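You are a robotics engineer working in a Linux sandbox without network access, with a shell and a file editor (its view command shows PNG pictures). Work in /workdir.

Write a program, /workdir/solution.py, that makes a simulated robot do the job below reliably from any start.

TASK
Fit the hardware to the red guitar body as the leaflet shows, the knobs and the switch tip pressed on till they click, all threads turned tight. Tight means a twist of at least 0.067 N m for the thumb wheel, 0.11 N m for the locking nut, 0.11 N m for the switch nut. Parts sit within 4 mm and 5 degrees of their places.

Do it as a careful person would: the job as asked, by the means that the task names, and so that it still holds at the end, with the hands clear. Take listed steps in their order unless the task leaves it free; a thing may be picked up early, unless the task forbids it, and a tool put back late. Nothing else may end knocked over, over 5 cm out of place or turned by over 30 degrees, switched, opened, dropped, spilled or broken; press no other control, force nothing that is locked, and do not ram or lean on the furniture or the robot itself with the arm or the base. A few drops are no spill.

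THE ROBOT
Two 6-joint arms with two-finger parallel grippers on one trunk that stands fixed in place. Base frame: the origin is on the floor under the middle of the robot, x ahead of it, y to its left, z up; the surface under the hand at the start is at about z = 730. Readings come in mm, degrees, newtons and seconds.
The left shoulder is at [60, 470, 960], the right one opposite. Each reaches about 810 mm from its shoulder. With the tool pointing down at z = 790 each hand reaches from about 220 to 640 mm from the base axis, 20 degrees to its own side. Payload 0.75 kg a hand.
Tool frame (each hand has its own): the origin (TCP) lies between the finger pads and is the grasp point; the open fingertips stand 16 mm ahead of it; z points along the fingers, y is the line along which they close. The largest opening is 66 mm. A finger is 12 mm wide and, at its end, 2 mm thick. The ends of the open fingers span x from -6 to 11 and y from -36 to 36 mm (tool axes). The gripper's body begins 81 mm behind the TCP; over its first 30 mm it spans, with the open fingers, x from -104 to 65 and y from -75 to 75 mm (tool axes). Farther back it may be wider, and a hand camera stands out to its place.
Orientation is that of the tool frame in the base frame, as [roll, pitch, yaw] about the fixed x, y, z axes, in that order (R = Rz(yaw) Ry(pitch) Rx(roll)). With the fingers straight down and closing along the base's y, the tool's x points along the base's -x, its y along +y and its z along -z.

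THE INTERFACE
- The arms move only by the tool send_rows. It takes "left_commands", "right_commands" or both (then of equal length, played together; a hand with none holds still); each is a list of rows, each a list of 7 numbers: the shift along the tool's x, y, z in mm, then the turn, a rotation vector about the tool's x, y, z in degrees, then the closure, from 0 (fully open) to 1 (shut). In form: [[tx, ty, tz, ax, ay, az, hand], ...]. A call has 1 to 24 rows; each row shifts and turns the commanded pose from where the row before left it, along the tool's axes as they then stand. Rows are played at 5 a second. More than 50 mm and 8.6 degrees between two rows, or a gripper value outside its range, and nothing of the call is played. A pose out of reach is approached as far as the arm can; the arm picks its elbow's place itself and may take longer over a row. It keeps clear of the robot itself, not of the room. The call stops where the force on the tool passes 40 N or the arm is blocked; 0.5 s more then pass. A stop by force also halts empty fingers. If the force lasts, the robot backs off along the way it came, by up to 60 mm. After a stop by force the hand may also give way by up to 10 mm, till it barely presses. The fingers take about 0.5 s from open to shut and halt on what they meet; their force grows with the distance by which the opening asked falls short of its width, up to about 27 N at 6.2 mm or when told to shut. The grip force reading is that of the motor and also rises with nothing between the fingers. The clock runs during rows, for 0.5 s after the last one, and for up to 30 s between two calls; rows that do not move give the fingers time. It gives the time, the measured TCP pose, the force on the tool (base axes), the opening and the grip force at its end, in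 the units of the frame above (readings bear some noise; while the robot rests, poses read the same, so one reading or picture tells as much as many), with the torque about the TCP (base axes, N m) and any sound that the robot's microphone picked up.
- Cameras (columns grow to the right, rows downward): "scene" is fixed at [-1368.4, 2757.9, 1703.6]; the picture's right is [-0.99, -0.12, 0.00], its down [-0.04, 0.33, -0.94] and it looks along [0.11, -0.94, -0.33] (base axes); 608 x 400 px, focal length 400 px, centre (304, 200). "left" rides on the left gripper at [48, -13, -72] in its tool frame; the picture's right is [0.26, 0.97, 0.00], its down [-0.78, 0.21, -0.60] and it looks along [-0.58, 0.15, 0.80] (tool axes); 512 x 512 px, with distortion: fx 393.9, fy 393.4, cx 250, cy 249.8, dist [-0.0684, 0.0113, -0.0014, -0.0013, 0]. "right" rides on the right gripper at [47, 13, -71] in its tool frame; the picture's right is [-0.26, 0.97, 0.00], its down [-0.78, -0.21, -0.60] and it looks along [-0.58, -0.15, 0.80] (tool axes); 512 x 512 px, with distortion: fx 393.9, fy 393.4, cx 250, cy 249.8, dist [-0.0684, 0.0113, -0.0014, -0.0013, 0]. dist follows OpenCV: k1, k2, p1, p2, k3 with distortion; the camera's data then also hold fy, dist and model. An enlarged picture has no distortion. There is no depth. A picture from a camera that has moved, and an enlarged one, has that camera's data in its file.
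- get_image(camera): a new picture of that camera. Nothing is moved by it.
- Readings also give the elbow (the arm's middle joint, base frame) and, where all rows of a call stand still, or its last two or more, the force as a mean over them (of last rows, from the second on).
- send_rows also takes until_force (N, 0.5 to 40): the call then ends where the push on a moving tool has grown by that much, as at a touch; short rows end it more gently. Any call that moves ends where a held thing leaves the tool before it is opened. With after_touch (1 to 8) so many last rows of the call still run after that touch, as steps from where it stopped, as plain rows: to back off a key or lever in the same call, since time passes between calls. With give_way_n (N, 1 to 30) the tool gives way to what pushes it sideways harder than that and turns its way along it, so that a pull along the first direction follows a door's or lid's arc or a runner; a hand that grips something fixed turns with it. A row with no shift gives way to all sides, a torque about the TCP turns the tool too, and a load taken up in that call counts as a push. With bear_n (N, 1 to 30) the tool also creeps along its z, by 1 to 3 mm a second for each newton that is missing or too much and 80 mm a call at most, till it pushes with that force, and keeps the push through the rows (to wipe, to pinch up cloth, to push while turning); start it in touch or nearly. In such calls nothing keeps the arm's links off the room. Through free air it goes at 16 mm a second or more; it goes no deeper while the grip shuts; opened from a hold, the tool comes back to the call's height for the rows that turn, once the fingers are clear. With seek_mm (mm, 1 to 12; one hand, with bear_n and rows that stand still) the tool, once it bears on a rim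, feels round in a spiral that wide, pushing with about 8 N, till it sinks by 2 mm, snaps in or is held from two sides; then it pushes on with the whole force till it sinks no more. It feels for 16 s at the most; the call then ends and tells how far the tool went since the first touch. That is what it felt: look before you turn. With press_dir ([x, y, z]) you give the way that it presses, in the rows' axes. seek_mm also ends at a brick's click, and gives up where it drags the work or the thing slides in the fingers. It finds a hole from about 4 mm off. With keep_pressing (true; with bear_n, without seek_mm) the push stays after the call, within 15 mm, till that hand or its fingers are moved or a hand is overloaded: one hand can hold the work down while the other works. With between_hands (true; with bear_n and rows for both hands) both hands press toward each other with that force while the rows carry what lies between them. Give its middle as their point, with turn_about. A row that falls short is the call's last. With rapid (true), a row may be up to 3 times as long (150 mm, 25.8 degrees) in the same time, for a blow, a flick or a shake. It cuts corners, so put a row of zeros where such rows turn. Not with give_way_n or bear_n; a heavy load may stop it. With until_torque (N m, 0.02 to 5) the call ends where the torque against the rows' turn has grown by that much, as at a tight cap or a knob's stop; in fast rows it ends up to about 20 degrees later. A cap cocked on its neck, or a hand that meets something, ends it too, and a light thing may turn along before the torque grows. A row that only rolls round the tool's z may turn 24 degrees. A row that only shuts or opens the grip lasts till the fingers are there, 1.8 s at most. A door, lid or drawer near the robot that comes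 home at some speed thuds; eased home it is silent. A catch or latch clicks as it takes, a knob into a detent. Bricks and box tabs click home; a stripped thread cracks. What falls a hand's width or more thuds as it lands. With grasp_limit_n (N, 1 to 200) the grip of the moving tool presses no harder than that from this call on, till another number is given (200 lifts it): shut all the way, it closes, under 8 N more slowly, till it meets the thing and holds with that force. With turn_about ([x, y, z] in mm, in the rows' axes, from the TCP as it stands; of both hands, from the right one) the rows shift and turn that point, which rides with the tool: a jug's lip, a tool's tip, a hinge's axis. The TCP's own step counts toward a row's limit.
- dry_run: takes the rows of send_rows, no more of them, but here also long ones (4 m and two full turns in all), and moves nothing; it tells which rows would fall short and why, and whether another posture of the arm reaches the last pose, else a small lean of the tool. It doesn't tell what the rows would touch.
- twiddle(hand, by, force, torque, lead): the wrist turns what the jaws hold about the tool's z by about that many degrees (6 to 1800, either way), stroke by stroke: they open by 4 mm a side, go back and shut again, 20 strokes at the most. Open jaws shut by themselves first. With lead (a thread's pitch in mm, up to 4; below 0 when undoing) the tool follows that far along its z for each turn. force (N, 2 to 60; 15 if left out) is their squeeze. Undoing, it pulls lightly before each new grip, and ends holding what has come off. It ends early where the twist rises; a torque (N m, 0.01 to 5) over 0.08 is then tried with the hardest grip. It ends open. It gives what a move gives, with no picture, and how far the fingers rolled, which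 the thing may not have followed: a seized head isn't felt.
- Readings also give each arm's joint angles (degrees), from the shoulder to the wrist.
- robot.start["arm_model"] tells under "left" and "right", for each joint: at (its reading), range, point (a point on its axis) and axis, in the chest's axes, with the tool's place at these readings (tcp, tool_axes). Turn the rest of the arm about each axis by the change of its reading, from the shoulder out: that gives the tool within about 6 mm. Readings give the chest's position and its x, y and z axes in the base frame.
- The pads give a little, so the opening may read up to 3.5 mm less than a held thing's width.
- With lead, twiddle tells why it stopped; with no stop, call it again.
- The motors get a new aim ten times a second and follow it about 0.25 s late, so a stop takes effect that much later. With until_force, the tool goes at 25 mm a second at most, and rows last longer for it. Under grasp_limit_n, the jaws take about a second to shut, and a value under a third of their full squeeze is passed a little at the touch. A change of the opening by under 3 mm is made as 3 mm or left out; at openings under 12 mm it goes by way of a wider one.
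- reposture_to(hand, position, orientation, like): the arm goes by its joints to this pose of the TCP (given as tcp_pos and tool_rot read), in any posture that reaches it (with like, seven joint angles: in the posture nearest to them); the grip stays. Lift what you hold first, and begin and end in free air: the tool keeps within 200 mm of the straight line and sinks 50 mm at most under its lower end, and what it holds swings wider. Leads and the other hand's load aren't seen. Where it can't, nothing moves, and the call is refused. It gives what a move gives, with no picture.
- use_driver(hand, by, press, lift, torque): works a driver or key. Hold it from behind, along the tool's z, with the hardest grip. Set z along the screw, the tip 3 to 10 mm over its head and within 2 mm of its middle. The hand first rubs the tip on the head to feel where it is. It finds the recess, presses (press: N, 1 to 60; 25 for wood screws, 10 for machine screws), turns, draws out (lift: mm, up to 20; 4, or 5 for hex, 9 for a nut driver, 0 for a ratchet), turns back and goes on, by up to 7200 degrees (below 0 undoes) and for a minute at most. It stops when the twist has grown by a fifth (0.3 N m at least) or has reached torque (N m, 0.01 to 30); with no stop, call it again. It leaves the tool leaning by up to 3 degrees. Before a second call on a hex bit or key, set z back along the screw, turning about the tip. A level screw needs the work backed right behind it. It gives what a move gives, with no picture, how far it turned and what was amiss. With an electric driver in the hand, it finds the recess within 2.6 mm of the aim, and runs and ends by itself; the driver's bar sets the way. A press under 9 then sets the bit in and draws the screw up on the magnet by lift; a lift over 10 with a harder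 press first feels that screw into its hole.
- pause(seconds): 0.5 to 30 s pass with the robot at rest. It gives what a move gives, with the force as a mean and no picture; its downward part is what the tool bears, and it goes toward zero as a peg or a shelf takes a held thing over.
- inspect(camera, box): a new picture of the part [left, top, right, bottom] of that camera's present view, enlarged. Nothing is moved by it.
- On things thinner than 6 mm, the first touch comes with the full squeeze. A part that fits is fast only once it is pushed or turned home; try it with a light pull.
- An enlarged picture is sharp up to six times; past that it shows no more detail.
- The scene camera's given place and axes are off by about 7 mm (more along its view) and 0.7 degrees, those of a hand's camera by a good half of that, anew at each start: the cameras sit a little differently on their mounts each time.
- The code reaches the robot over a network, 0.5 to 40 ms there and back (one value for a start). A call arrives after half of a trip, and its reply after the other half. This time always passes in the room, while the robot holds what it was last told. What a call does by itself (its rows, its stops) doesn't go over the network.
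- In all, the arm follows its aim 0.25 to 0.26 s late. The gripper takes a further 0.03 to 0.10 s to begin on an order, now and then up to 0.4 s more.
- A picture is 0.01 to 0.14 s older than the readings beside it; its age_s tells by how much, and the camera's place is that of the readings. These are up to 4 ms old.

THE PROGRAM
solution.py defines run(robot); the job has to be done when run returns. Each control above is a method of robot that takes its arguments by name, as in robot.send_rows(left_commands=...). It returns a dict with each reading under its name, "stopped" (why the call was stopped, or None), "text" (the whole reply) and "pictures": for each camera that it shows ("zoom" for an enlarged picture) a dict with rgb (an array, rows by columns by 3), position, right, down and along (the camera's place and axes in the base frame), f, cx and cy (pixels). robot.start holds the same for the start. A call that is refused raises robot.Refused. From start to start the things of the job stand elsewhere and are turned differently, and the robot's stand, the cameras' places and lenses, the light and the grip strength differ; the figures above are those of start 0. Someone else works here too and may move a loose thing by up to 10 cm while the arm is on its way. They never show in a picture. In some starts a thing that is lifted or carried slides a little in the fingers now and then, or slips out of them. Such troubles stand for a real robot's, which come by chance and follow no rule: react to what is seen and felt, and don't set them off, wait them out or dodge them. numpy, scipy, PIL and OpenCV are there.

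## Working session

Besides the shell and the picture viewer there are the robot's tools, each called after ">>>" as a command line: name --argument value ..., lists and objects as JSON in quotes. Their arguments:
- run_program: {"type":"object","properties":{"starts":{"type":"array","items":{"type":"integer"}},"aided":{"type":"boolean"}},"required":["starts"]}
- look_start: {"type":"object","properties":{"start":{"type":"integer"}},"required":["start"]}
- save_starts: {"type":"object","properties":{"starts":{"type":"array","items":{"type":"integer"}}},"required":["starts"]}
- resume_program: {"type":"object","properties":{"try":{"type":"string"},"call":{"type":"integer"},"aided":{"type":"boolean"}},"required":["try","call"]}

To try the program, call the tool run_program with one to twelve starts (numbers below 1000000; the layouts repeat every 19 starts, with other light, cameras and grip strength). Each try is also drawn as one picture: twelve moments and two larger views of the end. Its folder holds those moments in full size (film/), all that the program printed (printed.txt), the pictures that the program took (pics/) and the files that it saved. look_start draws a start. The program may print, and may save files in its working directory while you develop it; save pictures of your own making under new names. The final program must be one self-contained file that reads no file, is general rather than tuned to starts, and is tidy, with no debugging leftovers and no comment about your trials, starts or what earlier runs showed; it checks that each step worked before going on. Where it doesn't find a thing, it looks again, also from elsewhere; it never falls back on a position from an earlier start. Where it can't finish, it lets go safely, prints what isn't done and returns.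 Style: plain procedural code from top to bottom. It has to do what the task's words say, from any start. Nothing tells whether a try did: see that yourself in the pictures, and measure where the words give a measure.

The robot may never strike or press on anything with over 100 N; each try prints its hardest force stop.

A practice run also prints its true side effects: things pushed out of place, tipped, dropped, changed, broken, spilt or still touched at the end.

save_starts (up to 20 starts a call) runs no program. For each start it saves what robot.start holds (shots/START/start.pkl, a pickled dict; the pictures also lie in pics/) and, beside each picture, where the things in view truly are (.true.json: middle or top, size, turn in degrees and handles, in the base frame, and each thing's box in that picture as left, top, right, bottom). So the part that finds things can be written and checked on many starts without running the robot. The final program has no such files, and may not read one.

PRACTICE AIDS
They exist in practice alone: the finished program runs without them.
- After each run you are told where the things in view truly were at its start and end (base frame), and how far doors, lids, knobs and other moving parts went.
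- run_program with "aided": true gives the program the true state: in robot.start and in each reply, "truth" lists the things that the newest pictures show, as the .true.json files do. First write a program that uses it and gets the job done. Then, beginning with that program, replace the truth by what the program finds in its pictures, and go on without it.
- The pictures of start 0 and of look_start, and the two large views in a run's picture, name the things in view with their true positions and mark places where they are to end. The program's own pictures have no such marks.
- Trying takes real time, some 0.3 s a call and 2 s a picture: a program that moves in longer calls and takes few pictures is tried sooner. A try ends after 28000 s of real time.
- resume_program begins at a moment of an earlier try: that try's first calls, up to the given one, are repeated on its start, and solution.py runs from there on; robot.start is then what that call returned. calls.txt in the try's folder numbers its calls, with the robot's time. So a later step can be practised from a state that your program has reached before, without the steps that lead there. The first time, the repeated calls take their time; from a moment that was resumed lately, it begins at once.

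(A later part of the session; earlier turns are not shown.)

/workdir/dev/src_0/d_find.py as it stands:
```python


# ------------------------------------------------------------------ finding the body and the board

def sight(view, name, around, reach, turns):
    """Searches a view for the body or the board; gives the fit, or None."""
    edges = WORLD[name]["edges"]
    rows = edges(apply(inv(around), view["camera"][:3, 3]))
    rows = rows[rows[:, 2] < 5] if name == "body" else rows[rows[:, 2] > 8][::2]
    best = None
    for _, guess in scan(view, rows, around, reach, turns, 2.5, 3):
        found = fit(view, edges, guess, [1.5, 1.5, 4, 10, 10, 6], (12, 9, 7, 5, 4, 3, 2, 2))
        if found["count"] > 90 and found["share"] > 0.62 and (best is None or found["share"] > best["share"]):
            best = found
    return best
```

```bash
cd /workdir/dev; cat src/d_find.py src/e_body.py src/f_pick.py
```

```text
# ------------------------------------------------------------------ finding the body and the board

# Hand, the spot on the thing that it looks at, distance, yaw and lean.
SURVEY = {
    "board": [("right", (0, 0), 320, 0, 0), ("right", (-50, 0), 260, 0, 0), ("right", (-70, 30), 200, 60, 0),
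              ("right", (-60, -30), 200, -50, 0), ("right", (40, 0), 220, 0, 15)],
    "body": [("right", (-20, -70), 280, 40, 0), ("right", (-20, -90), 210, 85, 0), ("right", (-20, -80), 210, 10, 10),
             ("left", (-40, 20), 300, -30, 0), ("left", (-60, 50), 220, 10, 0), ("left", (-60, 30), 220, -80, 0),
             ("left", (-20, 10), 200, -45, 20)],
    "body near": [("right", (0, 0), 190, 30, 0), ("right", (-70, 40), 190, 75, 0), ("right", (-40, -90), 190, 45, 0),
                  ("left", (-30, 40), 210, -70, 0), ("left", (-30, 30), 230, -25, 10)],
}


def sight(view, name, reach, swing, doubt=12):
    """Searches a view for the body or the board, and files what it finds; tells whether it did."""
    thing, best = WORLD[name], None
    around = levelled(thing["pose"], thing["z"])
    rows = thing["edges"](apply(inv(around), view["camera"][:3, 3]))
    for layer in [rows[rows[:, 2] < 5]] if name == "body" else [rows[rows[:, 2] > 8][::2], rows[rows[:, 2] == 0]]:
        for _, guess in scan(view, layer, around, reach, range(-swing, swing + 1, 3), 2.5, 3) if len(layer) else ():
            found = fit(view, thing["edges"], guess, [1.5, 1.5, 4, 10, 10, 6], (12, 9, 7, 5, 4, 3, 2, 2))
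            if found["count"] > min(90, 0.6 * len(rows)) and found["share"] > (best["share"] if best else 0.62):
                best = found
    if best:
        note_sighting(view, name, best, doubt)
    return best is not None


def survey(name, round_name):
    """Looks at the body or the board from several sides, which also shows the arms' errors."""
    seen = []
    for hand, spot, distance, yaw, lean in SURVEY[round_name]:
        if name == "body":
            park(OTHER[hand])
        travel(hand, viewpoint(hand, apply(WORLD[name]["pose"], [*spot, 0]), distance, yaw, lean))
        view = look(hand)
        if (seen and sight(view, name, 50, 9)) or sight(view, name, 150, 36):
            seen.append(hand)
    return all(seen.count(hand) >= 2 for hand, *_ in SURVEY[round_name])


def find_again(hand, name):
    """Finds the body or the board anew, as it may have been moved; tells whether it was seen."""
    thing = WORLD[name]
    park(OTHER[hand])
    ARMS[hand]["opening"] = FULL_OPENING
    for spot, distance, swing in (((-30, -10), 280, 0), ((-40, 30), 320, 35), ((-20, -40), 320, -35)):
        point = apply(thing["pose"], [*spot, 0])
        travel(hand, viewpoint(hand, point, distance, outward(hand, point) + swing, 10))
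        if sight(look(hand), name, 140, 36, 4):
            return True
    return False


def refit(view, name):
    """Moves the body or the board to where a close view shows it; False if the view speaks against it."""
    thing = WORLD[name]
    anchor = thing["pose"] if thing["stand"] is None else WORLD["stands"][thing["stand"]]["pose"]
    guess = nudge(anchor, difference(anchor, thing["pose"]) * [0, 0, 1, 1, 1, 0])
    found = fit(behind_held(view), thing["edges"], guess, [0.3, 0.3, 0.7, 4, 4, 1.5], (14, 10, 7, 5, 4, 3, 2, 2))
    if found["count"] >= 12 and found["share"] > 0.55:
        thing["pose"] = found["pose"]
        return True
    return found["count"] < 12


# ------------------------------------------------------------------ drawing the body within reach

STATION, STATION_HEADING = np.array([350.0, -44.0, BODY_Z]), 8.0
NEAREST_X = 188.0  # the robot's front beam ends at 175
FRICTION_CENTRE, FRICTION_RADIUS = np.array([0, -20, 0]), 110.0

# Where the shut fingers can catch the body, how far they dip under that edge, and its radius:
# the bridge cavity's wall and its corner, a post and a stud.
CATCHES = [((-43, -35, 0), 9.5, 0), ((-39, -60, 0), 9.5, 0), ((-37, 0, 20), 13, 2.5), ((-41, 46, 23), 16, 3)]


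def hook(hand, edge, dip, yaw):
    """The pose and lean with which the shut fingers pull at an edge, leaning no more than the reach asks."""
    for lean in range(-8, 46):
        tip = edge + dip * (np.tan(np.radians(lean + 11)) * unit(yaw) - [0, 0, 1])
        pose = pointing(tip, yaw, lean, FINGER_END) @ level(-8.3, 0, 0)
        if stretch(hand, pose) < 585:
            break
    return pose, lean


def pull_body(hand, catch, goal):
    """Hooks the fingers behind an edge of the body and slides it toward the goal.

    The arm gives way under the body's friction, sideways most of all, so the aim leads the tool.
    """
    body, arm, (edge, dip, radius) = WORLD["body"], ARMS[hand], catch
    start, end = (apply(levelled(pose, body["pose"][2, 3]), edge) for pose in (body["pose"], goal))
    way = (end - start) / norm(end - start)
    yaw = np.clip(np.degrees(np.arctan2(-way[1], -way[0])), 8, 80)
    start, end = start + radius * unit(yaw), end + radius * unit(yaw)
    entry, last = hook(hand, start + 8 * unit(yaw), dip, yaw)[0], hook(hand, end, dip, yaw)[0]
    park(OTHER[hand])
    arm["opening"] = 0
    travel(hand, raised(entry, 45))
    settle(hand, raised(entry, dip + 6), 1.5)
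    lower(hand, entry, rise=dip + 6)
    count, lead = max(int(norm(end - start) / 20) + 1, 3), np.zeros(3)
    for i in range(count + 6):
        pose, lean = hook(hand, start + (end - start) * min(i / count, 1), dip, yaw)
        side = unit(outward(hand, pose[:3, 3]) + 90)
        give = 2e-4 * norm(pose[:2, 3] - SHOULDER[hand]) ** 2 * (way @ side) * side
        give[2] = -0.45 * (lean + 8)
        ahead = (lead + give) * min(1, 62 / norm(lead + give)) * (i > 0)
        if not play({hand: through(hand, [shifted(pose, ahead)], 7)}) or (last - tool_pose(hand))[:3, 3] @ way < 4:
            break
        lead += 0.5 * (pose - tool_pose(hand))[:3, 3] * (i > 0)
    body["pose"], body["stand"] = shifted(goal, (tool_pose(hand) - last)[:3, 3]), None
    clear = shifted(read_pose(hand), 8 * unit(yaw) + [0, 0, 4])
    play({hand: line(arm["aim"], clear, 20) + line(clear, within_reach(hand, raised(clear, 80), 600), 20)})


def after_pull(catch, way):
    """Where a pull at the catch is likely to leave the body, held clear of the robot."""
    pose = levelled(WORLD["body"]["pose"], BODY_Z)
    lever = pose[:3, :3] @ (catch[0] - FRICTION_CENTRE)
    pose = shifted(pose, way) @ level(0, 0, 0, np.degrees(np.cross(lever, way)[2] / FRICTION_RADIUS ** 2))
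    return shifted(pose, [max(0, NEAREST_X - apply(pose, body_outline()[:, :3])[:, 0].min()), 0, 0])


def draw_body_near():
    """Slides the body to where the right hand stands upright over every thread; tells whether it is there.

    The first pull keeps to the middle, so that the long horn stays clear of the parts board.
    The later ones are short, each at the catch that best steers the body.
    """
    body = WORLD["body"]
    body["tilt"] = 1.5
    for attempt in range(8):
        farthest = max(stretch("right", pointing(apply(body["pose"], [*spot, 30]), 0)) for spot in STUDS + POTS)
        if farthest < 582 + 2 * attempt:
            return True
        way = (STATION - body["pose"][:3, 3]) * [1, 1, 0]
        if way[0] < -150:
            catch, goal = CATCHES[0], level(455, 0, BODY_Z)
        else:
            way = np.minimum(way, [0, -8, 0]) / np.ceil(norm(way) / 55)
            square_on = -way @ unit(heading(body["pose"])) > 0.93 * norm(way)
            catch, goal = min(((catch, after_pull(catch, way)) for catch in CATCHES[not square_on:]),
                              key=lambda plan: abs(heading(plan[1]) - STATION_HEADING))
        pull_body("right", catch, goal)
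        if not find_again("right", "body"):
            break
    return False


# ------------------------------------------------------------------ finding and picking parts

def is_round(part):
    length, width, _ = KINDS[part["kind"]]["size"]
    return length == width


def part_corners(part):
    x, y, z = KINDS[part["kind"]]["size"]
    if is_round(part):
        return np.vstack([circle(0, 0, height, x / 2, ANY, 12)[:, :3] for height in (0, z)])
    return np.array([(i * x / 2, j * y / 2, k * z) for i in (-1, 1) for j in (-1, 1) for k in (0, 1)])


def behind_held(view):
    """The view without the part that the hand holds."""
    view = {**view, "mask": view["mask"].copy()}
    part = ARMS[view["hand"]]["holds"]
    if part:
        cover(view, apply(view["tool"] @ part["in_tool"], part_corners(part)))
    return view


def colour_agrees(view, part, pose):
    """Tells a gold knob from a black one."""
    kind = KINDS[part["kind"]]
    if "gold" not in kind:
        return True
    top = apply(pose, circle(0, 0, kind["size"][2], 7, ANY)[:, :3])
    red, _, blue = np.median(sample(view["image"], project(view, view["camera"], top[None]))[0], 0)
    return ((red - blue) / (red + blue + 30) > 0.2) == kind["gold"]


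def fit_part(view, part, guesses, spread):
    """The best fit of the part's edges from any of the guesses, and the share of them that match."""
    fits = [fit(view, KINDS[part["kind"]]["edges"], guess, spread, (9, 7, 5, 3, 2, 2)) for guess in guesses]
    best = max(fits, key=lambda found: found["share"] * found["count"])
    return best["pose"], best["share"] * (best["count"] > 12)


def spot_lying(view, part, reach):
    """Finds the part near where it was last seen.  Its height is changed only where the picture asks for it."""
    guesses, turn = [part["pose"]], 0.1 if is_round(part) else 3
    if reach:
        rows = KINDS[part["kind"]]["edges"](apply(inv(part["pose"]), view["camera"][:3, 3]))
        guesses += [pose for _, pose in scan(view, rows, part["pose"], reach, [0] if is_round(part) else range(-6, 7, 2), 1.0, 2)]
    pose, share = fit_part(view, part, guesses, [0.1, 0.1, turn, 3, 3, 0.01])
    other, other_share = fit_part(view, part, guesses, [turn / 3, turn / 3, turn, 3, 3, 3])
    if other_share > share + (0.15 if is_round(part) else 0.05):
        pose, share = other, other_share
    if share < 0.55 or not colour_agrees(view, part, pose):
        return False
    part["pose"] = levelled(pose, pose[2, 3])
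    return True


def support(point):
    """The height of what lies under a point."""
    body = WORLD["body"]["pose"]
    x, y, _ = apply(inv(body), [*point[:2], BODY_Z])
    if cv2.pointPolygonTest(np.float32(BODY_OUTLINE), (x, y), False) > 0:
        return apply(body, [x, y, 0])[2]
    on_board = (np.abs(apply(inv(WORLD["board"]["pose"]), [*point[:2], BOARD_Z])[:2]) < BOARD_HALF).all()
    return BOARD_Z if on_board else BENCH_Z


def whereabouts(part):
    return WORLD["board"]["pose"] @ level(*part["slot"]) if part["slot"] else part["pose"]


def search(view, part, point, reach):
    """Looks for the part on its holder, on its place and lying round a point; tells whether it was found."""
    kind, best = KINDS[part["kind"]], None
    others = [place_of(other, 0) if other["fitted"] else whereabouts(other) for other in PARTS
              if other is not part and (other["fitted"] or other["slot"])]
    guesses = [(place_of(part, kind["rest"]), None, 4)]
    if part["holder"]:
        guesses.append((WORLD["board"]["pose"] @ level(*part["holder"]), part["holder"], 1))
    for z in {round(support(point + r * unit(a)), -1) for r in (0, reach / 2, reach) for a in range(0, 360, 30)}:
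        around = level(*point[:2], z)
        rows = kind["edges"](apply(inv(around), view["camera"][:3, 3]))
        for _, guess in scan(view, rows, around, reach, [0] if is_round(part) else range(-88, 91, 4), 1.5, 6):
            height = support(guess[:3, 3])
            if abs(height - z) < 6 and all(norm((other - guess)[:2, 3]) > 8 for other in others):
                guesses.append((levelled(guess, height), None, 1))
    for guess, slot, doubt in guesses:
        found = fit(view, kind["edges"], guess, [0.3, 0.3, 0.1 if is_round(part) else 3, 3, 3, doubt], (7, 5, 3, 2, 2))
        share = found["share"] + 0.08 * (slot is not None and norm(difference(guess, found["pose"])[3:]) < 2.5)
        if (found["count"] > 0.7 * len(rows) and share > (best[0] if best else 0.8)
                and colour_agrees(view, part, found["pose"])):
            best = share, found["pose"], slot if share > found["share"] else None
    if best:
        part["pose"], part["slot"] = levelled(best[1], best[1][2, 3]), best[2]
    return best is not None


def find_part(part):
    """Looks for a part round the place where it was last known to be, from one side after another."""
    last = whereabouts(part)[:3, 3]
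    hand = "left" if last[1] > 100 else "right"
    yaw = outward(hand, last)
    park(OTHER[hand])
    ARMS[hand]["opening"] = FULL_OPENING
    for swing, ahead, aside in ((0, 0, 0), (40, 0, 70), (-40, 0, -70), (15, 90, 0), (-15, -90, 0)):
        point = last + ahead * unit(yaw) + aside * unit(yaw + 90)
        point[2] = support(point)
        lean = np.interp(norm(point[:2] - SHOULDER[hand]), [480, 680], [0, 25])
        travel(hand, viewpoint(hand, point, 300, yaw + swing, lean))
        if search(look(hand), part, point, 150):
            return True
    return False


def grasp_pose(part, yaw, lean, along):
    """The tool pose that has the part between the pads; a long part far away is taken by its near half."""
    kind = KINDS[part["kind"]]
    pad = 1.3 if "twist" in kind else 3.0
    grip = kind["grip"] if part["slot"] else max(kind["grip"], 0.3 if kind["size"][2] > 4 else -0.7)
    middle = (max(grip, 0) + kind["size"][2]) / 2
    slant = np.radians(lean)
    depth = FINGER_END - (middle - grip - (8.3 - pad) * np.sin(slant)) / np.cos(slant)
    along = 0 if is_round(part) else along - 1.5 * max(lean - 25, 0)
    return pointing(apply(part["pose"], [along, 0, middle]), yaw, lean, depth) @ level(-pad, 0, 0)


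def obstacles(part):
    """Points on all that is known to stand higher than what the part lies on."""
    eye = np.array([0, 0, 500.0])
    points = [apply(WORLD["body"]["pose"], body_edges(eye)[:, :3]), *part["felt"],
              apply(WORLD["board"]["pose"], rectangle(*BOARD_HALF, 0, ANY, 6)[:, :3])]
    for other in PARTS:
        if other["holder"] and other["holder"][2]:
            x, y, z = other["holder"]
            stub = circle(0, 0, z + 4, 4, ANY) if is_round(other) else rectangle(34, 18, z + 4, ANY)
            points.append(apply(WORLD["board"]["pose"] @ level(x, y, 0), stub[:, :3]))
        if other is not part and (other["fitted"] or other["seen"]):
            pose = place_of(other, KINDS[other["kind"]]["home"]) if other["fitted"] else whereabouts(other)
            x, y, z = KINDS[other["kind"]]["size"]
            top = circle(0, 0, z, x / 2, ANY) if is_round(other) else rectangle(x / 2, y / 2, z, ANY)
            points.append(apply(pose, top[:, :3]))
    points = np.vstack(points)
    return points[points[:, 2] > part["pose"][2, 3] + 2]


def plan_grasp(hand, part):
    """Yaw, lean, shift along the part and opening with which the hand reaches it and keeps clear of its neighbours."""
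    things, width, plans = obstacles(part), KINDS[part["kind"]]["size"][1], []
    for change in range(-80, 81, 20):
        yaw = outward(hand, part["pose"][:3, 3]) + change if is_round(part) else heading(part["pose"])
        lean, along = 0, change / 4
        while lean < 45 and stretch(hand, grasp_pose(part, yaw, lean, along)) > np.interp(lean, [18, 35], [572, 594]):
            lean += 1
        x, y, z = apply(inv(grasp_pose(part, yaw, lean, along)), things).T
        up = FINGER_END - z
        for room in (22, 14, 8):
            opening = min(width + room, FULL_OPENING)
            gaps = np.max([-up, -1.6 - 0.36 * up - x, x - 8.3 - 0.2 * up,
                           width / 2 - np.abs(y), np.abs(y) - opening / 2 - 2 - 0.44 * up], axis=0)
            merit = gaps.min(initial=3) - 0.02 * abs(change) + 0.06 * room - 0.04 * lean
            plans.append((merit, yaw, lean, along, opening))
    return max(plans)[1:]


def check_hold(view, part):
    """Tells whether the part is between the fingers, and notes where the picture shows it."""
    if ARMS[view["hand"]]["holds"] is not part:
        return False
    guess = view["tool"] @ part["in_tool"]
    swivel = KINDS[part["kind"]].get("swivel", 0.5 if is_round(part) else 3)
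    pose, share = fit_part(view, part, [guess], [0.3, swivel, 0.1 if is_round(part) else 1, 3, 1, 0.1])
    if share < 0.6 or abs(difference(guess, pose)[3]) > 1.2:
        pose, share = fit_part(view, part, [guess if share < 0.6 else pose], [0.3, 2 * swivel, 0.1, 4, 1, 3])
    if share > 0.6:
        part["in_tool"] = inv(view["tool"]) @ pose
    return True


def take_hold(hand, part, squeeze=200):
    """Shuts the fingers on the part where it lies; tells whether they have it."""
    arm = ARMS[hand]
    yaw, lean, along, arm["opening"] = plan_grasp(hand, part)
    part["pose"] = level(*part["pose"][:3, 3], yaw)
    travel(hand, within_reach(hand, raised(grasp_pose(part, yaw, lean, along), 50)))
    for height, reach in ((7, 14), (0, 0), (None, 0)):
        view = look(hand)
        board_stands = not (part["slot"] and reach) or refit(view, "board")
        if reach:
            part["pose"] = level(*whereabouts(part)[:3, 3], yaw)
        if not board_stands or not spot_lying(view, part, reach):
            rise(hand, 45)
            return False
        if height is not None:
            goal = raised(grasp_pose(part, heading(part["pose"]), lean, along), height)
            if not settle(hand, goal, 3.0 if height else 0.9) and (tool_pose(hand) - goal)[2, 3] > 2.5:
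                tips = [(3.3, side * (arm["opening"] / 2 + 1), FINGER_END) for side in (-1, 1)]
                part["felt"].append(apply(tool_pose(hand), tips))
                rise(hand, 45)
                return False
    ease(hand)
    set_opening(hand, 0, grasp_limit_n=squeeze)
    part["in_tool"] = inv(view["tool"]) @ part["pose"]
    part["in_tool"][1, 3] = 0
    if not gripping(hand, part):
        let_go(hand, part)
        return False
    part["slot"], arm["holds"] = None, part
    return True


def pick(hand, part):
    """Takes the part up from where it lies; tells whether the hand has it."""
    if not take_hold(hand, part):
        return False
    rise(hand, 35)
    return check_hold(look(hand), part)
```

```bash
cd /workdir/dev; cat src/g_fit.py src/h_job.py src/z_dev.py; cat build.sh seg.sh summ.py ed.py
```

```text
# ------------------------------------------------------------------ setting parts down

def place_of(part, height):
    return WORLD["body"]["pose"] @ raised(part["place"], height)


def carrying(hand, part, pose):
    """The tool pose that has the held part at the pose; a round part may face any way."""
    if is_round(part):
        pose = pose @ level(0, 0, 0, outward(hand, pose[:3, 3]) - heading(pose))
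    return pose @ inv(part["in_tool"])


def held_height(hand, part):
    return (inv(WORLD["body"]["pose"]) @ tool_pose(hand) @ part["in_tool"])[2, 3]


def push_down(hand, depth, force=6.0):
    """Goes down in short steps until the tool is held up or has come that far."""
    arm, start = ARMS[hand], tool_pose(hand)[2, 3]
    free, sent = WORLD["reply"][hand + "_wrist_force"][2], 0.0
    while True:
        step = min(2.5, max(depth - (start - tool_pose(hand)[2, 3]), 1.0))
        sent += step
        done = play({hand: line(arm["aim"], raised(arm["aim"], -step), 1.3)})
        gone, push = start - tool_pose(hand)[2, 3], WORLD["reply"][hand + "_wrist_force"][2] - free
        if not done or gone > depth - 0.5 or push > force or sent - gone > 9:
            return gone


def let_go(hand, part):
    kind = KINDS[part["kind"]]
    ease(hand)
    ARMS[hand]["holds"] = None
    set_opening(hand, kind["size"][1] + kind.get("room", 12), grasp_limit_n=200)
    rise(hand, 45)


def sees_body(hand):
    """Takes a close look past the held part; if that doesn't show the body, the other hand seeks it."""
    view = look(hand)
    check_hold(view, ARMS[hand]["holds"])
    if refit(view, "body"):
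        return True
    find_again(OTHER[hand], "body")
    park(OTHER[hand])
    return False


def put_down(hand, part, turn):
    """Lays the held part on the body's tail, turned so far from the body's x; tells whether it lies there."""
    def over(height):
        return carrying(hand, part, WORLD["body"]["pose"] @ level(*TAIL, height, turn))

    for _ in range(2):
        travel(hand, within_reach(hand, over(35)))
        if not ARMS[hand]["holds"] or sees_body(hand):
            break
    if ARMS[hand]["holds"]:
        travel(hand, over(6))
        push_down(hand, held_height(hand, part) + 0.5, 4)
    if not ARMS[hand]["holds"]:
        return False
    pose = tool_pose(hand) @ part["in_tool"]
    part["pose"] = levelled(pose, support(pose[:3, 3]))
    let_go(hand, part)
    return True


def fetch(part):
    """Tells whether the right hand has got the part.  What lies beyond its reach, the left hand lays on the body's tail."""
    hand = "right" if part["pose"][1, 3] < -100 or plan_grasp("right", part)[1] < 25 else "left"
    slanting = plan_grasp(hand, part)[1] > 15
    park(OTHER[hand])
    if pick(hand, part):
        if hand == "right":
            return True
        part["seen"] = put_down(hand, part, -60 if slanting else 45)
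    elif part["slot"]:
        find_again("right", "board")
    return False


def seat(hand, part):
    """Sets the held part on its place; tells whether it has gone down as far as it should."""
    kind, arm, WORLD["clicks"] = KINDS[part["kind"]], ARMS[hand], 0
    travel(hand, within_reach(hand, carrying(hand, part, place_of(part, kind["entry"] + 60))))
    if arm["holds"]:
        sees_body(hand)
    for along, across in ((0, 0), (0, 0), (1, 0), (-1, 0), (0, 1), (0, -1), (2, 0), (-2, 0)):
        if not arm["holds"]:
            return False
        travel(hand, within_reach(hand, carrying(hand, part, place_of(part, kind["entry"] + 28))))
        view = look(hand)
        if not check_hold(view, part):
            return False
        refit(view, "body")
        offset = spin([0, 0, outward(hand, view["tool"][:3, 3])]) @ [0.9 * along, 0.9 * across, 0]
        lower(hand, shifted(carrying(hand, part, place_of(part, kind["entry"] + 8)), offset))
        settle(hand, shifted(carrying(hand, part, place_of(part, kind["entry"] + 3)), offset), 0.6)
        if not arm["holds"]:
            return False
        push_down(hand, held_height(hand, part) - kind["rest"] + kind.get("beyond", 3))
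        if arm["holds"] and held_height(hand, part) < (kind["entry"] + kind["rest"]) / 2:
            return True
        rise(hand, 25)
    return False


# ------------------------------------------------------------------ making parts fast

def regrip(hand, part, height, angle, pad):
    """Lets go of a threaded part, turns the wrist back to the angle and takes hold again."""
    kind = KINDS[part["kind"]]
    ease(hand)
    set_opening(hand, kind["size"][1] + 11)
    roll(hand, angle - read_joints(hand)[5])
    goal = place_of(part, height + kind["grip"])
    goal = goal @ level(0, 0, 0, heading(inv(goal) @ tool_pose(hand))) @ frame(np.diag([1, -1, -1]), [-pad, 0, FINGER_END])
    if (np.abs(difference(goal, tool_pose(hand))) > [3, 3, 3, 1.8, 2.5, 1.8]).any():
        settle(hand, goal, 1.1)
        ease(hand)
    set_opening(hand, 0, grasp_limit_n=kind["squeeze"])


def run_down(hand, part):
    """Turns the held part down its thread; tells whether it has come to the stop."""
    kind, turned, stalls = KINDS[part["kind"]], 0.0, 0
    if tool_pose(hand)[2, 2] > -0.995:
        regrip(hand, part, kind["rest"], read_joints(hand)[5], 1.0)
    while turned < kind["run"] + 900 and gripping(hand, part):
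        start = read_joints(hand)[5]
        fast = np.clip(kind["run"] - 100 - turned, 0, 150 - start)
        free = (fast < 1 or roll(hand, fast, until_torque=0.1)) and roll(hand, 150 - start - fast, 9, until_torque=0.04)
        turned += max(read_joints(hand)[5] - start, 30)
        stalls = 0 if free or read_joints(hand)[5] - start > 90 else stalls + 1
        if not free and (turned > kind["run"] - 100 or stalls > 3):
            return True
        regrip(hand, part, np.interp(turned, [0, kind["run"]], [kind["rest"], kind["home"]]), -150, 1.0)
    return False


def pull_tight(hand, part):
    """Turns on until the twist asked for is felt, then a little more, so that it stays."""
    kind = KINDS[part["kind"]]
    for _ in range(8):
        regrip(hand, part, kind["home"], -25, 2.5)
        felt = not roll(hand, 50, 3, until_torque=kind["twist"])
        if felt:
            break
    for _ in range(kind["strokes"]):
        regrip(hand, part, kind["home"], -25, 2.5)
        roll(hand, 40, 5)
    return felt


def bear_down(hand, force, depth):
    """Pushes down harder and harder, until a click, that force or that depth."""
    start = tool_pose(hand)[2, 3]
    for _ in range(30):
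        if (WORLD["clicks"] or WORLD["reply"][hand + "_wrist_force"][2] > force
                or start - tool_pose(hand)[2, 3] > depth or not play({hand: [raised(ARMS[hand]["aim"], -2)]})):
            return


def press_from_above(hand, part):
    kind = KINDS[part["kind"]]
    top = place_of(part, kind["rest"] + kind["size"][2] + 4)[:3, 3]
    pose = pointing(top, outward(hand, top), 0, FINGER_END) @ level(-3.3, 0, 0)
    ARMS[hand]["opening"] = 0
    travel(hand, raised(pose, 10))
    settle(hand, pose, 0.8)
    bear_down(hand, 33, kind["rest"] - kind["home"] + 7)
    ease(hand)
    rise(hand, 40)


def fasten(hand, part):
    """Screws or presses the seated part home and lets go; tells whether that was felt or heard."""
    kind, fast = KINDS[part["kind"]], True
    ARMS[hand]["holds"] = None
    if "twist" in kind:
        fast = run_down(hand, part) and pull_tight(hand, part)
    if "clicks" in kind:
        bear_down(hand, 24, held_height(hand, part) - kind["home"] + 2.5)
    let_go(hand, part)
    if "clicks" in kind:
        for _ in range(2):
            if not WORLD["clicks"]:
                press_from_above(hand, part)
        fast = WORLD["clicks"] > 0
    return fast


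def in_place(hand, part):
    """Tells whether a picture shows the part at home, and notes where a part with play has come to lie."""
    kind = KINDS[part["kind"]]
    ARMS[hand]["opening"] = FULL_OPENING
    for swing, distance in ((0, 170), (45, 190), (-45, 190), (0, 230)):
        point = place_of(part, kind["home"] + kind["size"][2] / 2)[:3, 3]
        travel(hand, viewpoint(hand, point, distance, outward(hand, point) + swing - 10))
        view = look(hand)
        refit(view, "body")
        home = place_of(part, kind["home"])
        pose, share = fit_part(view, part, [home], [1.5, 1.5, 2, 2, 2, 3])
        if share > 0.55 and (np.abs(difference(home, pose)) < [4, 4, 4, 2.5, 2.5, 3.2]).all():
            pose, share = fit_part(view, part, [home], [0.1, 0.1, 2, 2, 2, 0.1])
            if share > 0.55 and "play" in kind:
                step = np.clip(difference(home, pose), -kind["play"], kind["play"]) * [0, 0, 1, 1, 1, 0]
                for other in PARTS:
                    if other["spot"] == part["spot"]:
                        other["place"] = nudge(other["place"], step)
            return True
    return False


# ------------------------------------------------------------------ the job

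def begin(robot):
    """Sets up what is known at the start; the poses only tell where to look first."""
    start = robot.start
    WORLD.clear()
    WORLD.update(robot=robot, reply=start, chest=np.array(start["chest position"], float),
                 sightings=[], stands=[], clicks=0)
    for name, edges, pose in (("body", body_edges, level(550, 0, BODY_Z)), ("board", board_edges, level(520, -425, BOARD_Z))):
        WORLD[name] = {"edges": edges, "pose": pose, "z": pose[2, 3], "tilt": 0.15, "stand": None}
    PARTS[:] = [{"kind": kind, "spot": spot, "place": level(*spot, 0), "holder": slot, "slot": slot,
                 "pose": level(440 if "pickup" in kind else 640, 300, BENCH_Z),
                 "seen": slot is not None, "fitted": False, "felt": []}
                for kind, spot, slot in STEPS]
    for hand in HANDS:
        picture = start["pictures"][hand]
        axes = Rotation.from_matrix(np.array([picture["right"], picture["down"], picture["along"]]).T).as_matrix()
        ARMS[hand] = {"model": start["arm_model"][hand], "errors": np.zeros(len(ERROR_SPREAD)),
                      "mount": inv(read_pose(hand)) @ frame(axes, picture["position"]),
                      "aim": read_pose(hand), "lag": np.zeros(6), "opening": FULL_OPENING, "holds": None}


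def prepare():
    """Calibrates the cameras and the arms, and draws the body within reach; tells whether all that worked."""
    if not (all(calibrate_camera(hand) for hand in HANDS)
            and all(survey(name, name) or survey(name, name) for name in ("board", "body")) and draw_body_near()):
        return False
    survey("body", "body near")
    return True


def install(part):
    """Fetches, seats and fastens one part; tells whether it is fast in its place.

    After any mishap it looks where the part is and goes on from there.
    """
    kind, tried, WORLD["clicks"] = KINDS[part["kind"]], False, 0
    for _ in range(14):
        if not part["seen"] and not find_part(part):
            return False
        part["pose"], part["seen"] = whereabouts(part), False
        x, y, z = (inv(place_of(part, 0)) @ part["pose"])[:3, 3]
        if ("twist" in kind or "clicks" in kind) and np.hypot(x, y) < 3 and z < (kind["entry"] + kind["rest"]) / 2:
            seated = take_hold("right", part, kind.get("squeeze", 200))
            if seated:
                push_down("right", 3)
        else:
            seated, tried = fetch(part) and seat("right", part), False
        if seated:
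            if fasten("right", part) and (in_place("right", part) or tried):
                return True
            part["pose"], tried = place_of(part, 0), True
        elif ARMS["right"]["holds"]:
            part["seen"] = put_down("right", part, 45)
    return False


def finish():
    for hand in HANDS:
        if ARMS[hand]["holds"]:
            put_down(hand, ARMS[hand]["holds"], 45)
        ARMS[hand]["opening"] = FULL_OPENING
        park(hand)


def run(robot):
    begin(robot)
    try:
        if prepare():
            for part in PARTS:
                part["fitted"] = install(part)
                if not part["fitted"]:
                    break
        else:
            print("The body and the parts board could not be found and brought within reach.")
    except robot.Refused as refusal:
        print("A move was refused:", refusal)
        for hand in HANDS:
            ARMS[hand]["aim"] = read_pose(hand)
    finish()
    missing = [part["kind"] for part in PARTS if not part["fitted"]]
    print("Not done: " + ", ".join(missing) if missing else "All parts are fitted.")


# ================================================================== development only
import pickle, os, sys, time, traceback
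np.set_printoptions(precision=2, suppress=True, linewidth=220)
DEV = {"n": 0, "k": 0, "log": None, "part": None, "depth": 0}
def dlog(*a):
    if DEV["log"] is None: DEV["log"] = open("dev.txt", "w")
    print(*a, file=DEV["log"]); DEV["log"].flush()
class Spy:
    def __init__(self, robot): self.r = robot; self.start = robot.start; self.Refused = robot.Refused
    def __getattr__(self, name):
        def f(**kw):
            r = getattr(self.r, name)(**kw); DEV["n"] += 1
            if "time_s" in r and "right_tcp_pos" in r:
                with open("calls.pkl", "ab") as fh: pickle.dump((DEV["n"], name, kw, {k: v for k, v in r.items() if k not in ("pictures", "truth")}), fh)
                hs = [h for h in HANDS if h + "_commands" in kw or kw.get("hand") == h] or ["right"]
                ex = {k: v for k, v in r.items() if not (k.startswith(("left_", "right_", "chest")) or k in ("text", "pictures", "truth", "stopped", "time_s", "stops so far") or k.startswith("stopped") or "allow a turn" in k)}
                odd = ex or (r["stopped"] and "until_torque" not in kw)
                dlog("%s%d %.0fs" % ("!" if odd else "#", DEV["n"], r["time_s"]), name if name != "send_rows" else "", {k: v for k, v in kw.items() if "commands" not in k} or "",
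                     *["%s %s F%s Mz%s o%s/%s" % (h[0], r[h + "_tcp_pos"], r[h + "_wrist_force"], r[h + "_moment"][2], r[h + "_opening"], r[h + "_finger_force"]) for h in hs], r["stopped"] or "", ex or "")
            if "pictures" in r and name == "get_image": DEV["rgb"] = r["pictures"][kw["camera"]]["rgb"]
            if "truth" in r: DEV["truth"] = r["truth"]
            return r
        return f
_look, _fit, _begin, _push_down, _check_hold, _run = look, fit, begin, push_down, check_hold, run
def begin(robot): _begin(Spy(robot))
def truths():
    ts = DEV.get("truth") or []; return ts["things"] if isinstance(ts, dict) else ts
def look(*a, **k):
    DEV["truth"] = None; v = _look(*a, **k); v["id"] = DEV["n"]
    pickle.dump(({**{k: x for k, x in v.items() if k not in ("image", "mask")}, "mask": cv2.imencode(".png", v["mask"])[1], "truth": truths()}, cv2.imencode(".jpg", DEV["rgb"], [1, 96, cv2.IMWRITE_JPEG_SAMPLING_FACTOR, cv2.IMWRITE_JPEG_SAMPLING_FACTOR_444])[1], state()), open("v%04d.pkl" % DEV["n"], "wb"))
    if DEV["part"]: dlog("  T%d" % DEV["n"], *["%s y%s t%s |" % (t["centre"], t.get("yaw"), t.get("tilt")) for t in truths() if t["name"].endswith(DEV["part"]["kind"])])
    return v
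def fit(view, model, guess, spread, *a):
    f = _fit(view, model, guess, spread, *a)
    dlog("    f%04d" % view.get("id", 0), model.__name__[:-6], f["count"], "%.2f" % f["share"], difference(guess, f["pose"]), f["pose"][:3, 3], "%.1f" % heading(f["pose"]))
    return f
def push_down(hand, *a):
    p = ARMS[hand]["holds"]
    if p: show("over", inv(place_of(p, 0)) @ tool_pose(hand) @ p["in_tool"])
    r = _push_down(hand, *a)
    if p: show("down", inv(place_of(p, 0)) @ tool_pose(hand) @ p["in_tool"])
    return r
def check_hold(view, part):
    r = _check_hold(view, part); show("in tool", part["in_tool"]); return r
def traced(name):
    f = globals()[name]
    def g(*a, **k):
        if name == "install": DEV["part"] = a[0]; checkpoint("i%d" % [p is a[0] for p in PARTS].index(True))
        t = time.process_time(); n = DEV["n"]; r = f(*a, **k)
        dlog("=", name, *[x["kind"] if isinstance(x, dict) else x for x in a if isinstance(x, (str, dict))], "->", r, "calls %d-%d" % (n, DEV["n"]), "t=%.0f" % WORLD["reply"]["time_s"], "cpu %.1f" % (time.process_time() - t))
        if name in ("survey", "find_again"): T = WORLD[a[-1].split()[0]]["pose"]; dlog("      ", T[:3, 3], "%.1f" % heading(T), T[:2, 2] * 57.3, len(WORLD["stands"]))
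        return r
    globals()[name] = g
for _n in "calibrate_camera survey find_again draw_body_near find_part pick put_down seat run_down pull_tight press_from_above fasten in_place install".split(): traced(_n)
def state():
    W = {k: v for k, v in WORLD.items() if k not in ("robot", "reply")}
    for k in ("body", "board"): W[k] = {a: b for a, b in W[k].items() if a != "edges"}
    return pickle.dumps((W, ARMS, PARTS, DEV["n"], {k: v for k, v in WORLD["reply"].items() if k not in ("pictures", "truth")}))
def checkpoint(name):
    open("ck_%s.pkl" % name, "wb").write(state()); dlog("== checkpoint", name, DEV["n"])
def restore(robot, blob):
    W, A, P, n, reply = pickle.loads(blob); WORLD.clear(); WORLD.update(W); ARMS.update(A); PARTS[:] = P; DEV["n"] = n
    WORLD["body"]["edges"], WORLD["board"]["edges"] = body_edges, board_edges
    WORLD["robot"], WORLD["reply"] = Spy(robot), reply
def zoom(hand, point, half, name):
    v = {"camera": tool_pose(hand) @ ARMS[hand]["mount"], "f": 394, "fy": 394, "cx": 250, "cy": 250, "dist": [0] * 5}
    u = np.clip(project(v, v["camera"], np.asarray(point, float)), half, 511 - half).astype(int)
    p = WORLD["robot"].inspect(camera=hand, box=[int(x) for x in (u[0] - half, u[1] - half, u[0] + half, u[1] + half)])["pictures"]["zoom"]
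    cv2.imwrite(name + ".png", p["rgb"][:, :, ::-1])
def show(tag, T): dlog("      ", tag, T[:3, 3], T[:3, 2] * 57.3)
def watch(point, hand="left", dist=240, lean=38):
    P = viewpoint(hand, np.asarray(point, float), dist, outward(hand, point), lean)
    glide(hand, [within_reach(hand, raised(P, 60)), P])
#!/bin/bash
# build.sh [experiment.py [checkpoint.pkl]] ; with "final" the plain program
cd /workdir/dev
if [ "$1" = final ]; then cat src/[a-y]_*.py > ../solution.py; exit; fi
cat src/[a-z]_*.py > ../solution.py
if [ -n "$2" ]; then python3 -c "
import base64,sys,pickle,zlib;b=open('$2','rb').read();print('BLOB=__import__(\"zlib\").decompress(__import__(\"base64\").b64decode(\"'+base64.b64encode(zlib.compress(b)).decode()+'\"))');print('call',pickle.loads(b)[3],file=sys.stderr)" >> ../solution.py; fi
cat $1 >> ../solution.py
python3 -m pyflakes ../solution.py 2>/dev/null | grep -v "redefin\|imported but"; python3 -m py_compile ../solution.py
#!/bin/bash
# seg.sh run from to [keep-fits]: the log between two call numbers
awk -v a=$2 -v b=$3 '/^[#!][0-9]+ /{n=substr($1,2)+0} /^  T[0-9]+/{n=substr($1,2)+0} n>=a&&n<=b' /workdir/runs/$1/dev.txt | { if [ -z "$4" ]; then grep -v "^    f\|^  T"; else cat; fi; } | sed "s/'grasp_limit_n'/g/; s/'until_torque'/ut/; s/stopped in row/row/; s/(right hand): //; s/ Mz[-0-9.]*//; s/  */ /g; s/, / /g" | cut -c1-${W:-110}
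import sys,glob,re
short={'thumb wheel':'whl','bridge':'brg','tailpiece':'tail','locking nut':'lnut','open-coil pickup':'opu','covered pickup':'cpu','switch washer':'wsh','pickup ring':'ring','switch nut':'snut','volume knob':'vol','tone knob':'tone','switch tip':'tip'}
for d in sorted(glob.glob('../runs/%s*'%sys.argv[1])):
    out=[]; ev=[]; i=0
    for l in open(d+'/dev.txt'):
        if l.startswith('== checkpoint i'): i=int(l.split()[2][1:])
        if l.startswith('!'):
            n=l.split()[0][1:]
            t='F' if 'passed its limit' in l else 'B' if 'blocked' in l else 'SLIP' if 'left the tool' in l else 'R' if 'out of reach' in l else None
            m=re.search(r"'heard': '([^']*)'",l)
            if m and m.group(1)!='snap': t=(t or '')+'<'+m.group(1)+'>'
            if t is None and not m: t='?'
            if t: ev.append(t+n)
        m=re.match(r'= (\w+) (.*?) ?-> (\w+) calls (\d+)-(\d+)',l)
        if m:
            f,a,r,c0,c1=m.groups()
            if f=='install':
                if ev or r!='True': out.append('%d:%s%s[%s]'%(i,short[a],'' if r=='True' else ' FAIL',' '.join(ev[:16])+(' +%d'%(len(ev)-16) if len(ev)>16 else '')))
                ev=[]
            elif f=='draw_body_near' and r=='True':
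                if ev: out.append('prep[%s]'%' '.join(ev))
                ev=[]
            elif r=='False' or (f=='find_again' and 'checkpoint' and i>0) or f=='press_from_above' or (f=='find_part' and i not in (2,3,6,7)): ev.append('%s%s%s'%({'find_again':'again','press_from_above':'press','find_part':'find'}.get(f,f),'-' if r=='False' else '+',c1))
    print(d[8:],' '.join(out),ev or '')
def sub(f,a,b,n=1):
    f='/workdir/dev/src/'+f; s=open(f).read(); assert s.count(a)>=1,(f,a); open(f,'w').write(s.replace(a,b) if n==0 else s.replace(a,b,n))
def fn(f,name,new):
    """replace a whole top-level function"""
    import re
    f='/workdir/dev/src/'+f; s=open(f).read(); m=re.search(r'^def %s\(.*?(?=\n\n\n|\Z)'%name,s,re.S|re.M); assert m,name
    tail='\n' if m.end()==len(s) else ''
    open(f,'w').write(s[:m.start()]+new.strip('\n')+tail+s[m.end():])
```

```bash
cd /workdir/dev; cat o13.py off.py; ls ../runs/048_start13 | grep -v "^v0\|^v1" | head -40; W=150 ./seg.sh 048_start13 660 690 1
```

```text
from off import *
import sys
def views(run, ns):
    ims=[]
    for n in ns:
        v=load('../runs/%s/v%04d.pkl'%(run,n)); im=np.ascontiguousarray(v['rgb'][:,:,::-1]); cv2.putText(im,'%s %d'%(run,n),(4,14),0,.5,(255,0,255),1); ims.append(im)
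    return ims
if __name__=='__main__':
    ims=[]
    for a in sys.argv[1:]:
        run,ns=a.split(':'); ims+=views(run,[int(n) for n in ns.split(',')])
    grid(ims,min(3,len(ims)))
# offline helpers: load the sources and a saved view
import glob,pickle,cv2,numpy as np
src="".join(open(f).read() for f in sorted(glob.glob('/workdir/dev/src/[a-y]_*.py')))
dlog=print; exec(src)
np.set_printoptions(precision=2,suppress=True,linewidth=200)
def load(path):
    v,png,st=pickle.load(open(path,'rb'))
    if v['mask'].shape!=(512,512): v['mask']=cv2.imdecode(v['mask'],0)
    v['rgb']=cv2.imdecode(png,1); v['image']=cv2.GaussianBlur(np.float32(v['rgb']),(0,0),0.8)
    W,A,P,n,reply=pickle.loads(st); WORLD.clear(); WORLD.update(W); ARMS.update(A); PARTS[:]=P
    WORLD['body']['edges'],WORLD['board']['edges']=body_edges,board_edges; WORLD['reply']=reply
    return v
def draw(view,model,pose,scale=1,box=None):
    C=inv(pose)@view['camera']; E=model(C[:3,3]); E=E[in_sight(view,C,E[:,:3])]
    im=np.ascontiguousarray(view['rgb'][:,:,::-1]); x0=y0=0
    if box is not None: x0,y0,x1,y1=box; im=im[y0:y1,x0:x1]
    im=cv2.resize(im,None,fx=scale,fy=scale,interpolation=cv2.INTER_CUBIC)
    if len(E):
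        u,n=edge_normals(view,C,E); d,ok=nearest_edges(view,E,u,n,2); ok&=np.abs(d)<1.2
        for q,k in zip((u-[x0,y0]+.5)*scale-.5,ok): cv2.circle(im,(int(q[0]*16),int(q[1]*16)),16,(0,220,0) if k else (255,0,255),-1,cv2.LINE_AA,4)
    return im
def calls(run):
    out=[]; fh=open('/workdir/runs/%s/calls.pkl'%run,'rb')
    while True:
        try: out.append(pickle.load(fh))
        except EOFError: return out
def plot(x,y,title='',c=None,lines=False,size=(400,300)):
    im=np.full((size[1],size[0],3),255,np.uint8); x,y=np.asarray(x,float),np.asarray(y,float)
    lo=np.array([x.min(),y.min()]); sp=np.array([np.ptp(x),np.ptp(y)])+1e-9
    f=lambda a,b:(int(35+(a-lo[0])/sp[0]*(size[0]-45)),int(size[1]-20-(b-lo[1])/sp[1]*(size[1]-40)))
    for k in (0,1):
        st=10**np.floor(np.log10(sp[k]/3)); st*=1 if sp[k]/st<8 else 2 if sp[k]/st<16 else 5
        for t in np.arange(np.ceil(lo[k]/st),(lo[k]+sp[k])/st)*st:
            p=f(t,lo[1]) if k==0 else f(lo[0],t); q=f(t,lo[1]+sp[1]) if k==0 else f(lo[0]+sp[0],t)
            cv2.line(im,p,q,(220,)*3); cv2.putText(im,'%g'%round(t,4),(p[0]-8,p[1]+14) if k==0 else (1,p[1]+4),0,.35,(0,0,0))
    c=np.arange(len(x)) if c is None else np.asarray(c,float); col=cv2.applyColorMap(np.uint8(255*(c-c.min())/(np.ptp(c)+1e-9))[:,None],cv2.COLORMAP_JET)[:,0]
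    for i in range(len(x)):
        cv2.circle(im,f(x[i],y[i]),2,tuple(map(int,col[i])),-1)
        if lines and i: cv2.line(im,f(x[i-1],y[i-1]),f(x[i],y[i]),(150,)*3)
    cv2.putText(im,title,(40,13),0,.45,(0,0,0)); return im
def grid(ims,cols,out='/workdir/pics/m1.png'):
    ims=list(ims)
    while len(ims)%cols: ims.append(np.zeros_like(ims[0]))
    cv2.imwrite(out,np.vstack([np.hstack(ims[i:i+cols]) for i in range(0,len(ims),cols)]))
calls.pkl
calls.txt
ck_i0.pkl
ck_i1.pkl
ck_i2.pkl
ck_i3.pkl
ck_i4.pkl
ck_i5.pkl
ck_i6.pkl
ck_i7.pkl
ck_i8.pkl
ck_i9.pkl
dev.txt
film
film.png
pics
printed.txt
solution.py
 T660 [353.0 -91.0 819.0] y-84.0 t1 |
 f0660 open_pickup 129 0.95 [-0.09 0.08 0.02 -0.1 -0.02 0.08] [350.68 -88.03 806.21] 5.9
 in tool [ 7.35 -0.3 31.6 ] [-11.54 0.49 -56.12]
 f0660 body 59 0.85 [-0.14 0.02 -0.03 -0.31 0.27 0.61] [346.47 -44.55 779.04] 5.8
#661 1038s r [351.9 -83.6 821.2] F[0.2 1.2 1.1] o37.5/22.8 
#662 1040s r [351.3 -83.3 816.7] F[0.5 0.5 2.2] o37.5/23.1 
#663 1042s r [352.4 -84.1 816.0] F[0.0 0.5 2.2] o37.5/23.3 
#664 1044s r [352.3 -81.8 816.6] F[-0.3 1.8 2.2] o37.5/23.0 
#665 1047s r [351.0 -83.7 816.3] F[0.6 0.8 2.7] o37.5/22.3 
#666 1049s r [351.6 -83.9 815.7] F[0.9 0.7 1.4] o37.5/22.8 
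#667 1051s r [351.1 -83.9 815.4] F[0.1 2.3 2.3] o37.5/23.1 
 over [-1.09 -0.63 1.94] [-0.16 0.16 57.3 ]
#668 1052s r [351.3 -83.7 812.6] F[-0.5 0.6 1.9] o37.5/23.5 
#669 1053s r [351.6 -83.6 812.2] F[-0.7 -2.0 5.8] o37.5/23.2 
#670 1054s r [352.4 -83.4 810.5] F[-0.9 -0.6 6.2] o37.5/22.8 
#671 1054s r [352.7 -83.0 809.2] F[0.6 -0.9 6.2] o37.5/22.9 
#672 1055s r [353.5 -83.1 807.4] F[1.4 1.2 6.4] o37.5/23.0 
#673 1056s r [354.2 -83.1 805.8] F[-2.0 -2.5 9.6] o37.5/23.2 
 down [ 2.3 -0.15 -7.7 ] [-0.59 -0.12 57.3 ]
= seat right open-coil pickup -> True calls 656-673 t=1056 cpu 0.4
#674 1057s r [354.3 -83.2 805.9] F[0.8 0.4 -1.8] o37.5/23.1 
#675 1058s {g: 200} r [354.0 -82.9 805.9] F[3.2 4.8 -2.3] o50.5/0.1 
#676 1060s r [354.4 -83.4 851.3] F[1.0 0.7 -4.3] o50.5/0.0 
= fasten right open-coil pickup -> True calls 673-676 t=1060 cpu 0.0
#677 1064s r [336.0 -101.1 862.7] F[0.2 0.4 2.7] o65.9/0.0 
 T678 [354.0 -91.0 784.0] y-84.0 t9 |
 f0678 body 267 0.82 [-0.1 0.05 0.05 0.33 0.03 0.54] [346.8 -44.49 778.98] 5.9
 f0678 open_pickup 123 0.91 [ 0.38 7.56 0.05 -0.38 0.77 4.53] [351.01 -87.48 769.35] 6.0
#679 1068s r [353.8 -119.2 880.5] F[-0.5 -0.1 2.2] o65.9/0.1 
 T680 [354.0 -91.0 784.0] y-84.0 t9 |
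 f0680 body 399 0.75 [-0.09 0.03 -0.1 -0.27 -0.24 0.2 ] [346.57 -44.75 778.63] 5.8
 f0680 open_pickup 131 0.37 [-0.02 0. -0.34 0.48 -1.97 8.37] [351.77 -90.41 772.84] 5.4
#681 1072s r [320.9 -84.8 880.6] F[0.1 0.7 2.4] o65.9/0.1 
 T682 [354.0 -91.0 784.0] y-84.0 t9 |
 f0682 body 309 0.84 [0.02 0.05 0.2 0.3 0.39 0.69] [346.82 -44.33 779.13] 6.0
 f0682 open_pickup 142 0.88 [-0.58 8.34 0.84 -1.21 -0.52 5.66] [350.39 -88.67 770.52] 6.8
#683 1076s r [318.4 -119.7 917.2] F[0.1 0.6 2.2] o65.9/0.0 
 T684 [354.0 -91.0 784.0] y-84.0 t9 |
 f0684 body 338 0.85 [ 0.05 0.1 -0.09 0.02 -0.06 0.5 ] [346.85 -44.39 778.95] 5.9
 f0684 open_pickup 123 0.96 [ 0.19 6.58 -0.25 0.92 1.33 2.25] [352.33 -86.65 766.95] 5.7
= in_place right open-coil pickup -> False calls 676-684 t=1076 cpu 0.6
#685 1079s r [308.3 -149.8 982.5] F[0.0 0.7 2.6] o65.9/0.0 
 T686 [354.0 -91.0 784.0] y-84.0 t9 |
 f0686 open_pickup 123 0.82 [ 0.01 0.2 -3.04 4.46 2.9 -2.37] [355.77 -84.7 762.4 ] 2.8
 f0686 open_pickup 68 0.38 [-0.01 -0.03 -1.92 -0.44 2.52 -0.04] [209.2 -89.38 729.96] -57.9
 f0686 open_pickup 123 0.55 [-0.09 0.08 -0.51 0.78 0.07 -1.05] [350.63 -91.03 777.57] 3.5
 f0686 open_pickup 123 0.52 [-0.08 0.09 -0.22 1.05 0.51 -0.95] [359.88 -90.58 777.82] 3.8
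 f0686 open_pickup 123 0.60 [-0.09 0.07 -0.09 1.42 0.89 -0.71] [340.72 -91.67 777.73] 3.9
 f0686 open_pickup 123 0.55 [-0.06 0.05 0.55 0.67 0.3 -0.61] [331.01 -92.32 777.69] 4.5
 f0686 open_pickup 123 0.42 [-0.04 0.09 -2.67 -0.4 -0.15 -0.7 ] [368.98 -89.87 778.25] 5.3
 f0686 open_pickup 123 0.37 [-0.03 0.04 -2.05 0.56 -0.89 -0.56] [379.04 -88.96 778.56] 6.0
= find_part open-coil pickup -> True calls 684-686 t=1079 cpu 0.8
#687 1084s r [359.9 -81.1 844.7] F[-0.1 0.3 4.2] o45.9/0.0 
 T688 [354.0 -91.0 784.0] y-84.0 t9 |
 f0688 open_pickup 142 0.18 [-0. 0.01 -1.99 -0.95 -1.23 -0. ] [354.88 -85.98 762.4 ] 0.8
 f0688 open_pickup 142 0.35 [-0. 0.01 -0.12 0.11 0.27 0. ] [356.09 -89.41 762.4 ] 6.7
 f0688 open_pickup 142 0.37 [-0. 0.01 -0.08 0.42 -0.01 0. ] [366.37 -88.16 762.4 ] 6.8
 f0688 open_pickup 142 0.31 [-0.12 0.71 1.09 -0.42 -3.15 -0.49] [355.5 -87.87 761.92] 3.9
 f0688 open_pickup 142 0.80 [-0.6 6.26 0.05 -5.17 1.15 7.92] [350.74 -89.16 770.33] 6.9
 f0688 open_pickup 142 0.53 [-0.51 3.28 0.98 -3.51 0.88 6.27] [362.36 -87.74 768.67] 7.8
#689 1086s r [355.8 -86.2 809.2] F[-0.4 -0.4 2.9] o45.9/0.1 
 T690 [354.0 -91.0 784.0] y-84.0 t9 |
 f0690 open_pickup 142 0.32 [-0. -0. -1.1 0.98 0.42 -0. ] [351.66 -88.63 770.33] 5.8
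 f0690 open_pickup 142 0.92 [-0.06 7.53 -0.22 -0.92 0.2 0.96] [349.8 -89.08 771.28] 6.6
```

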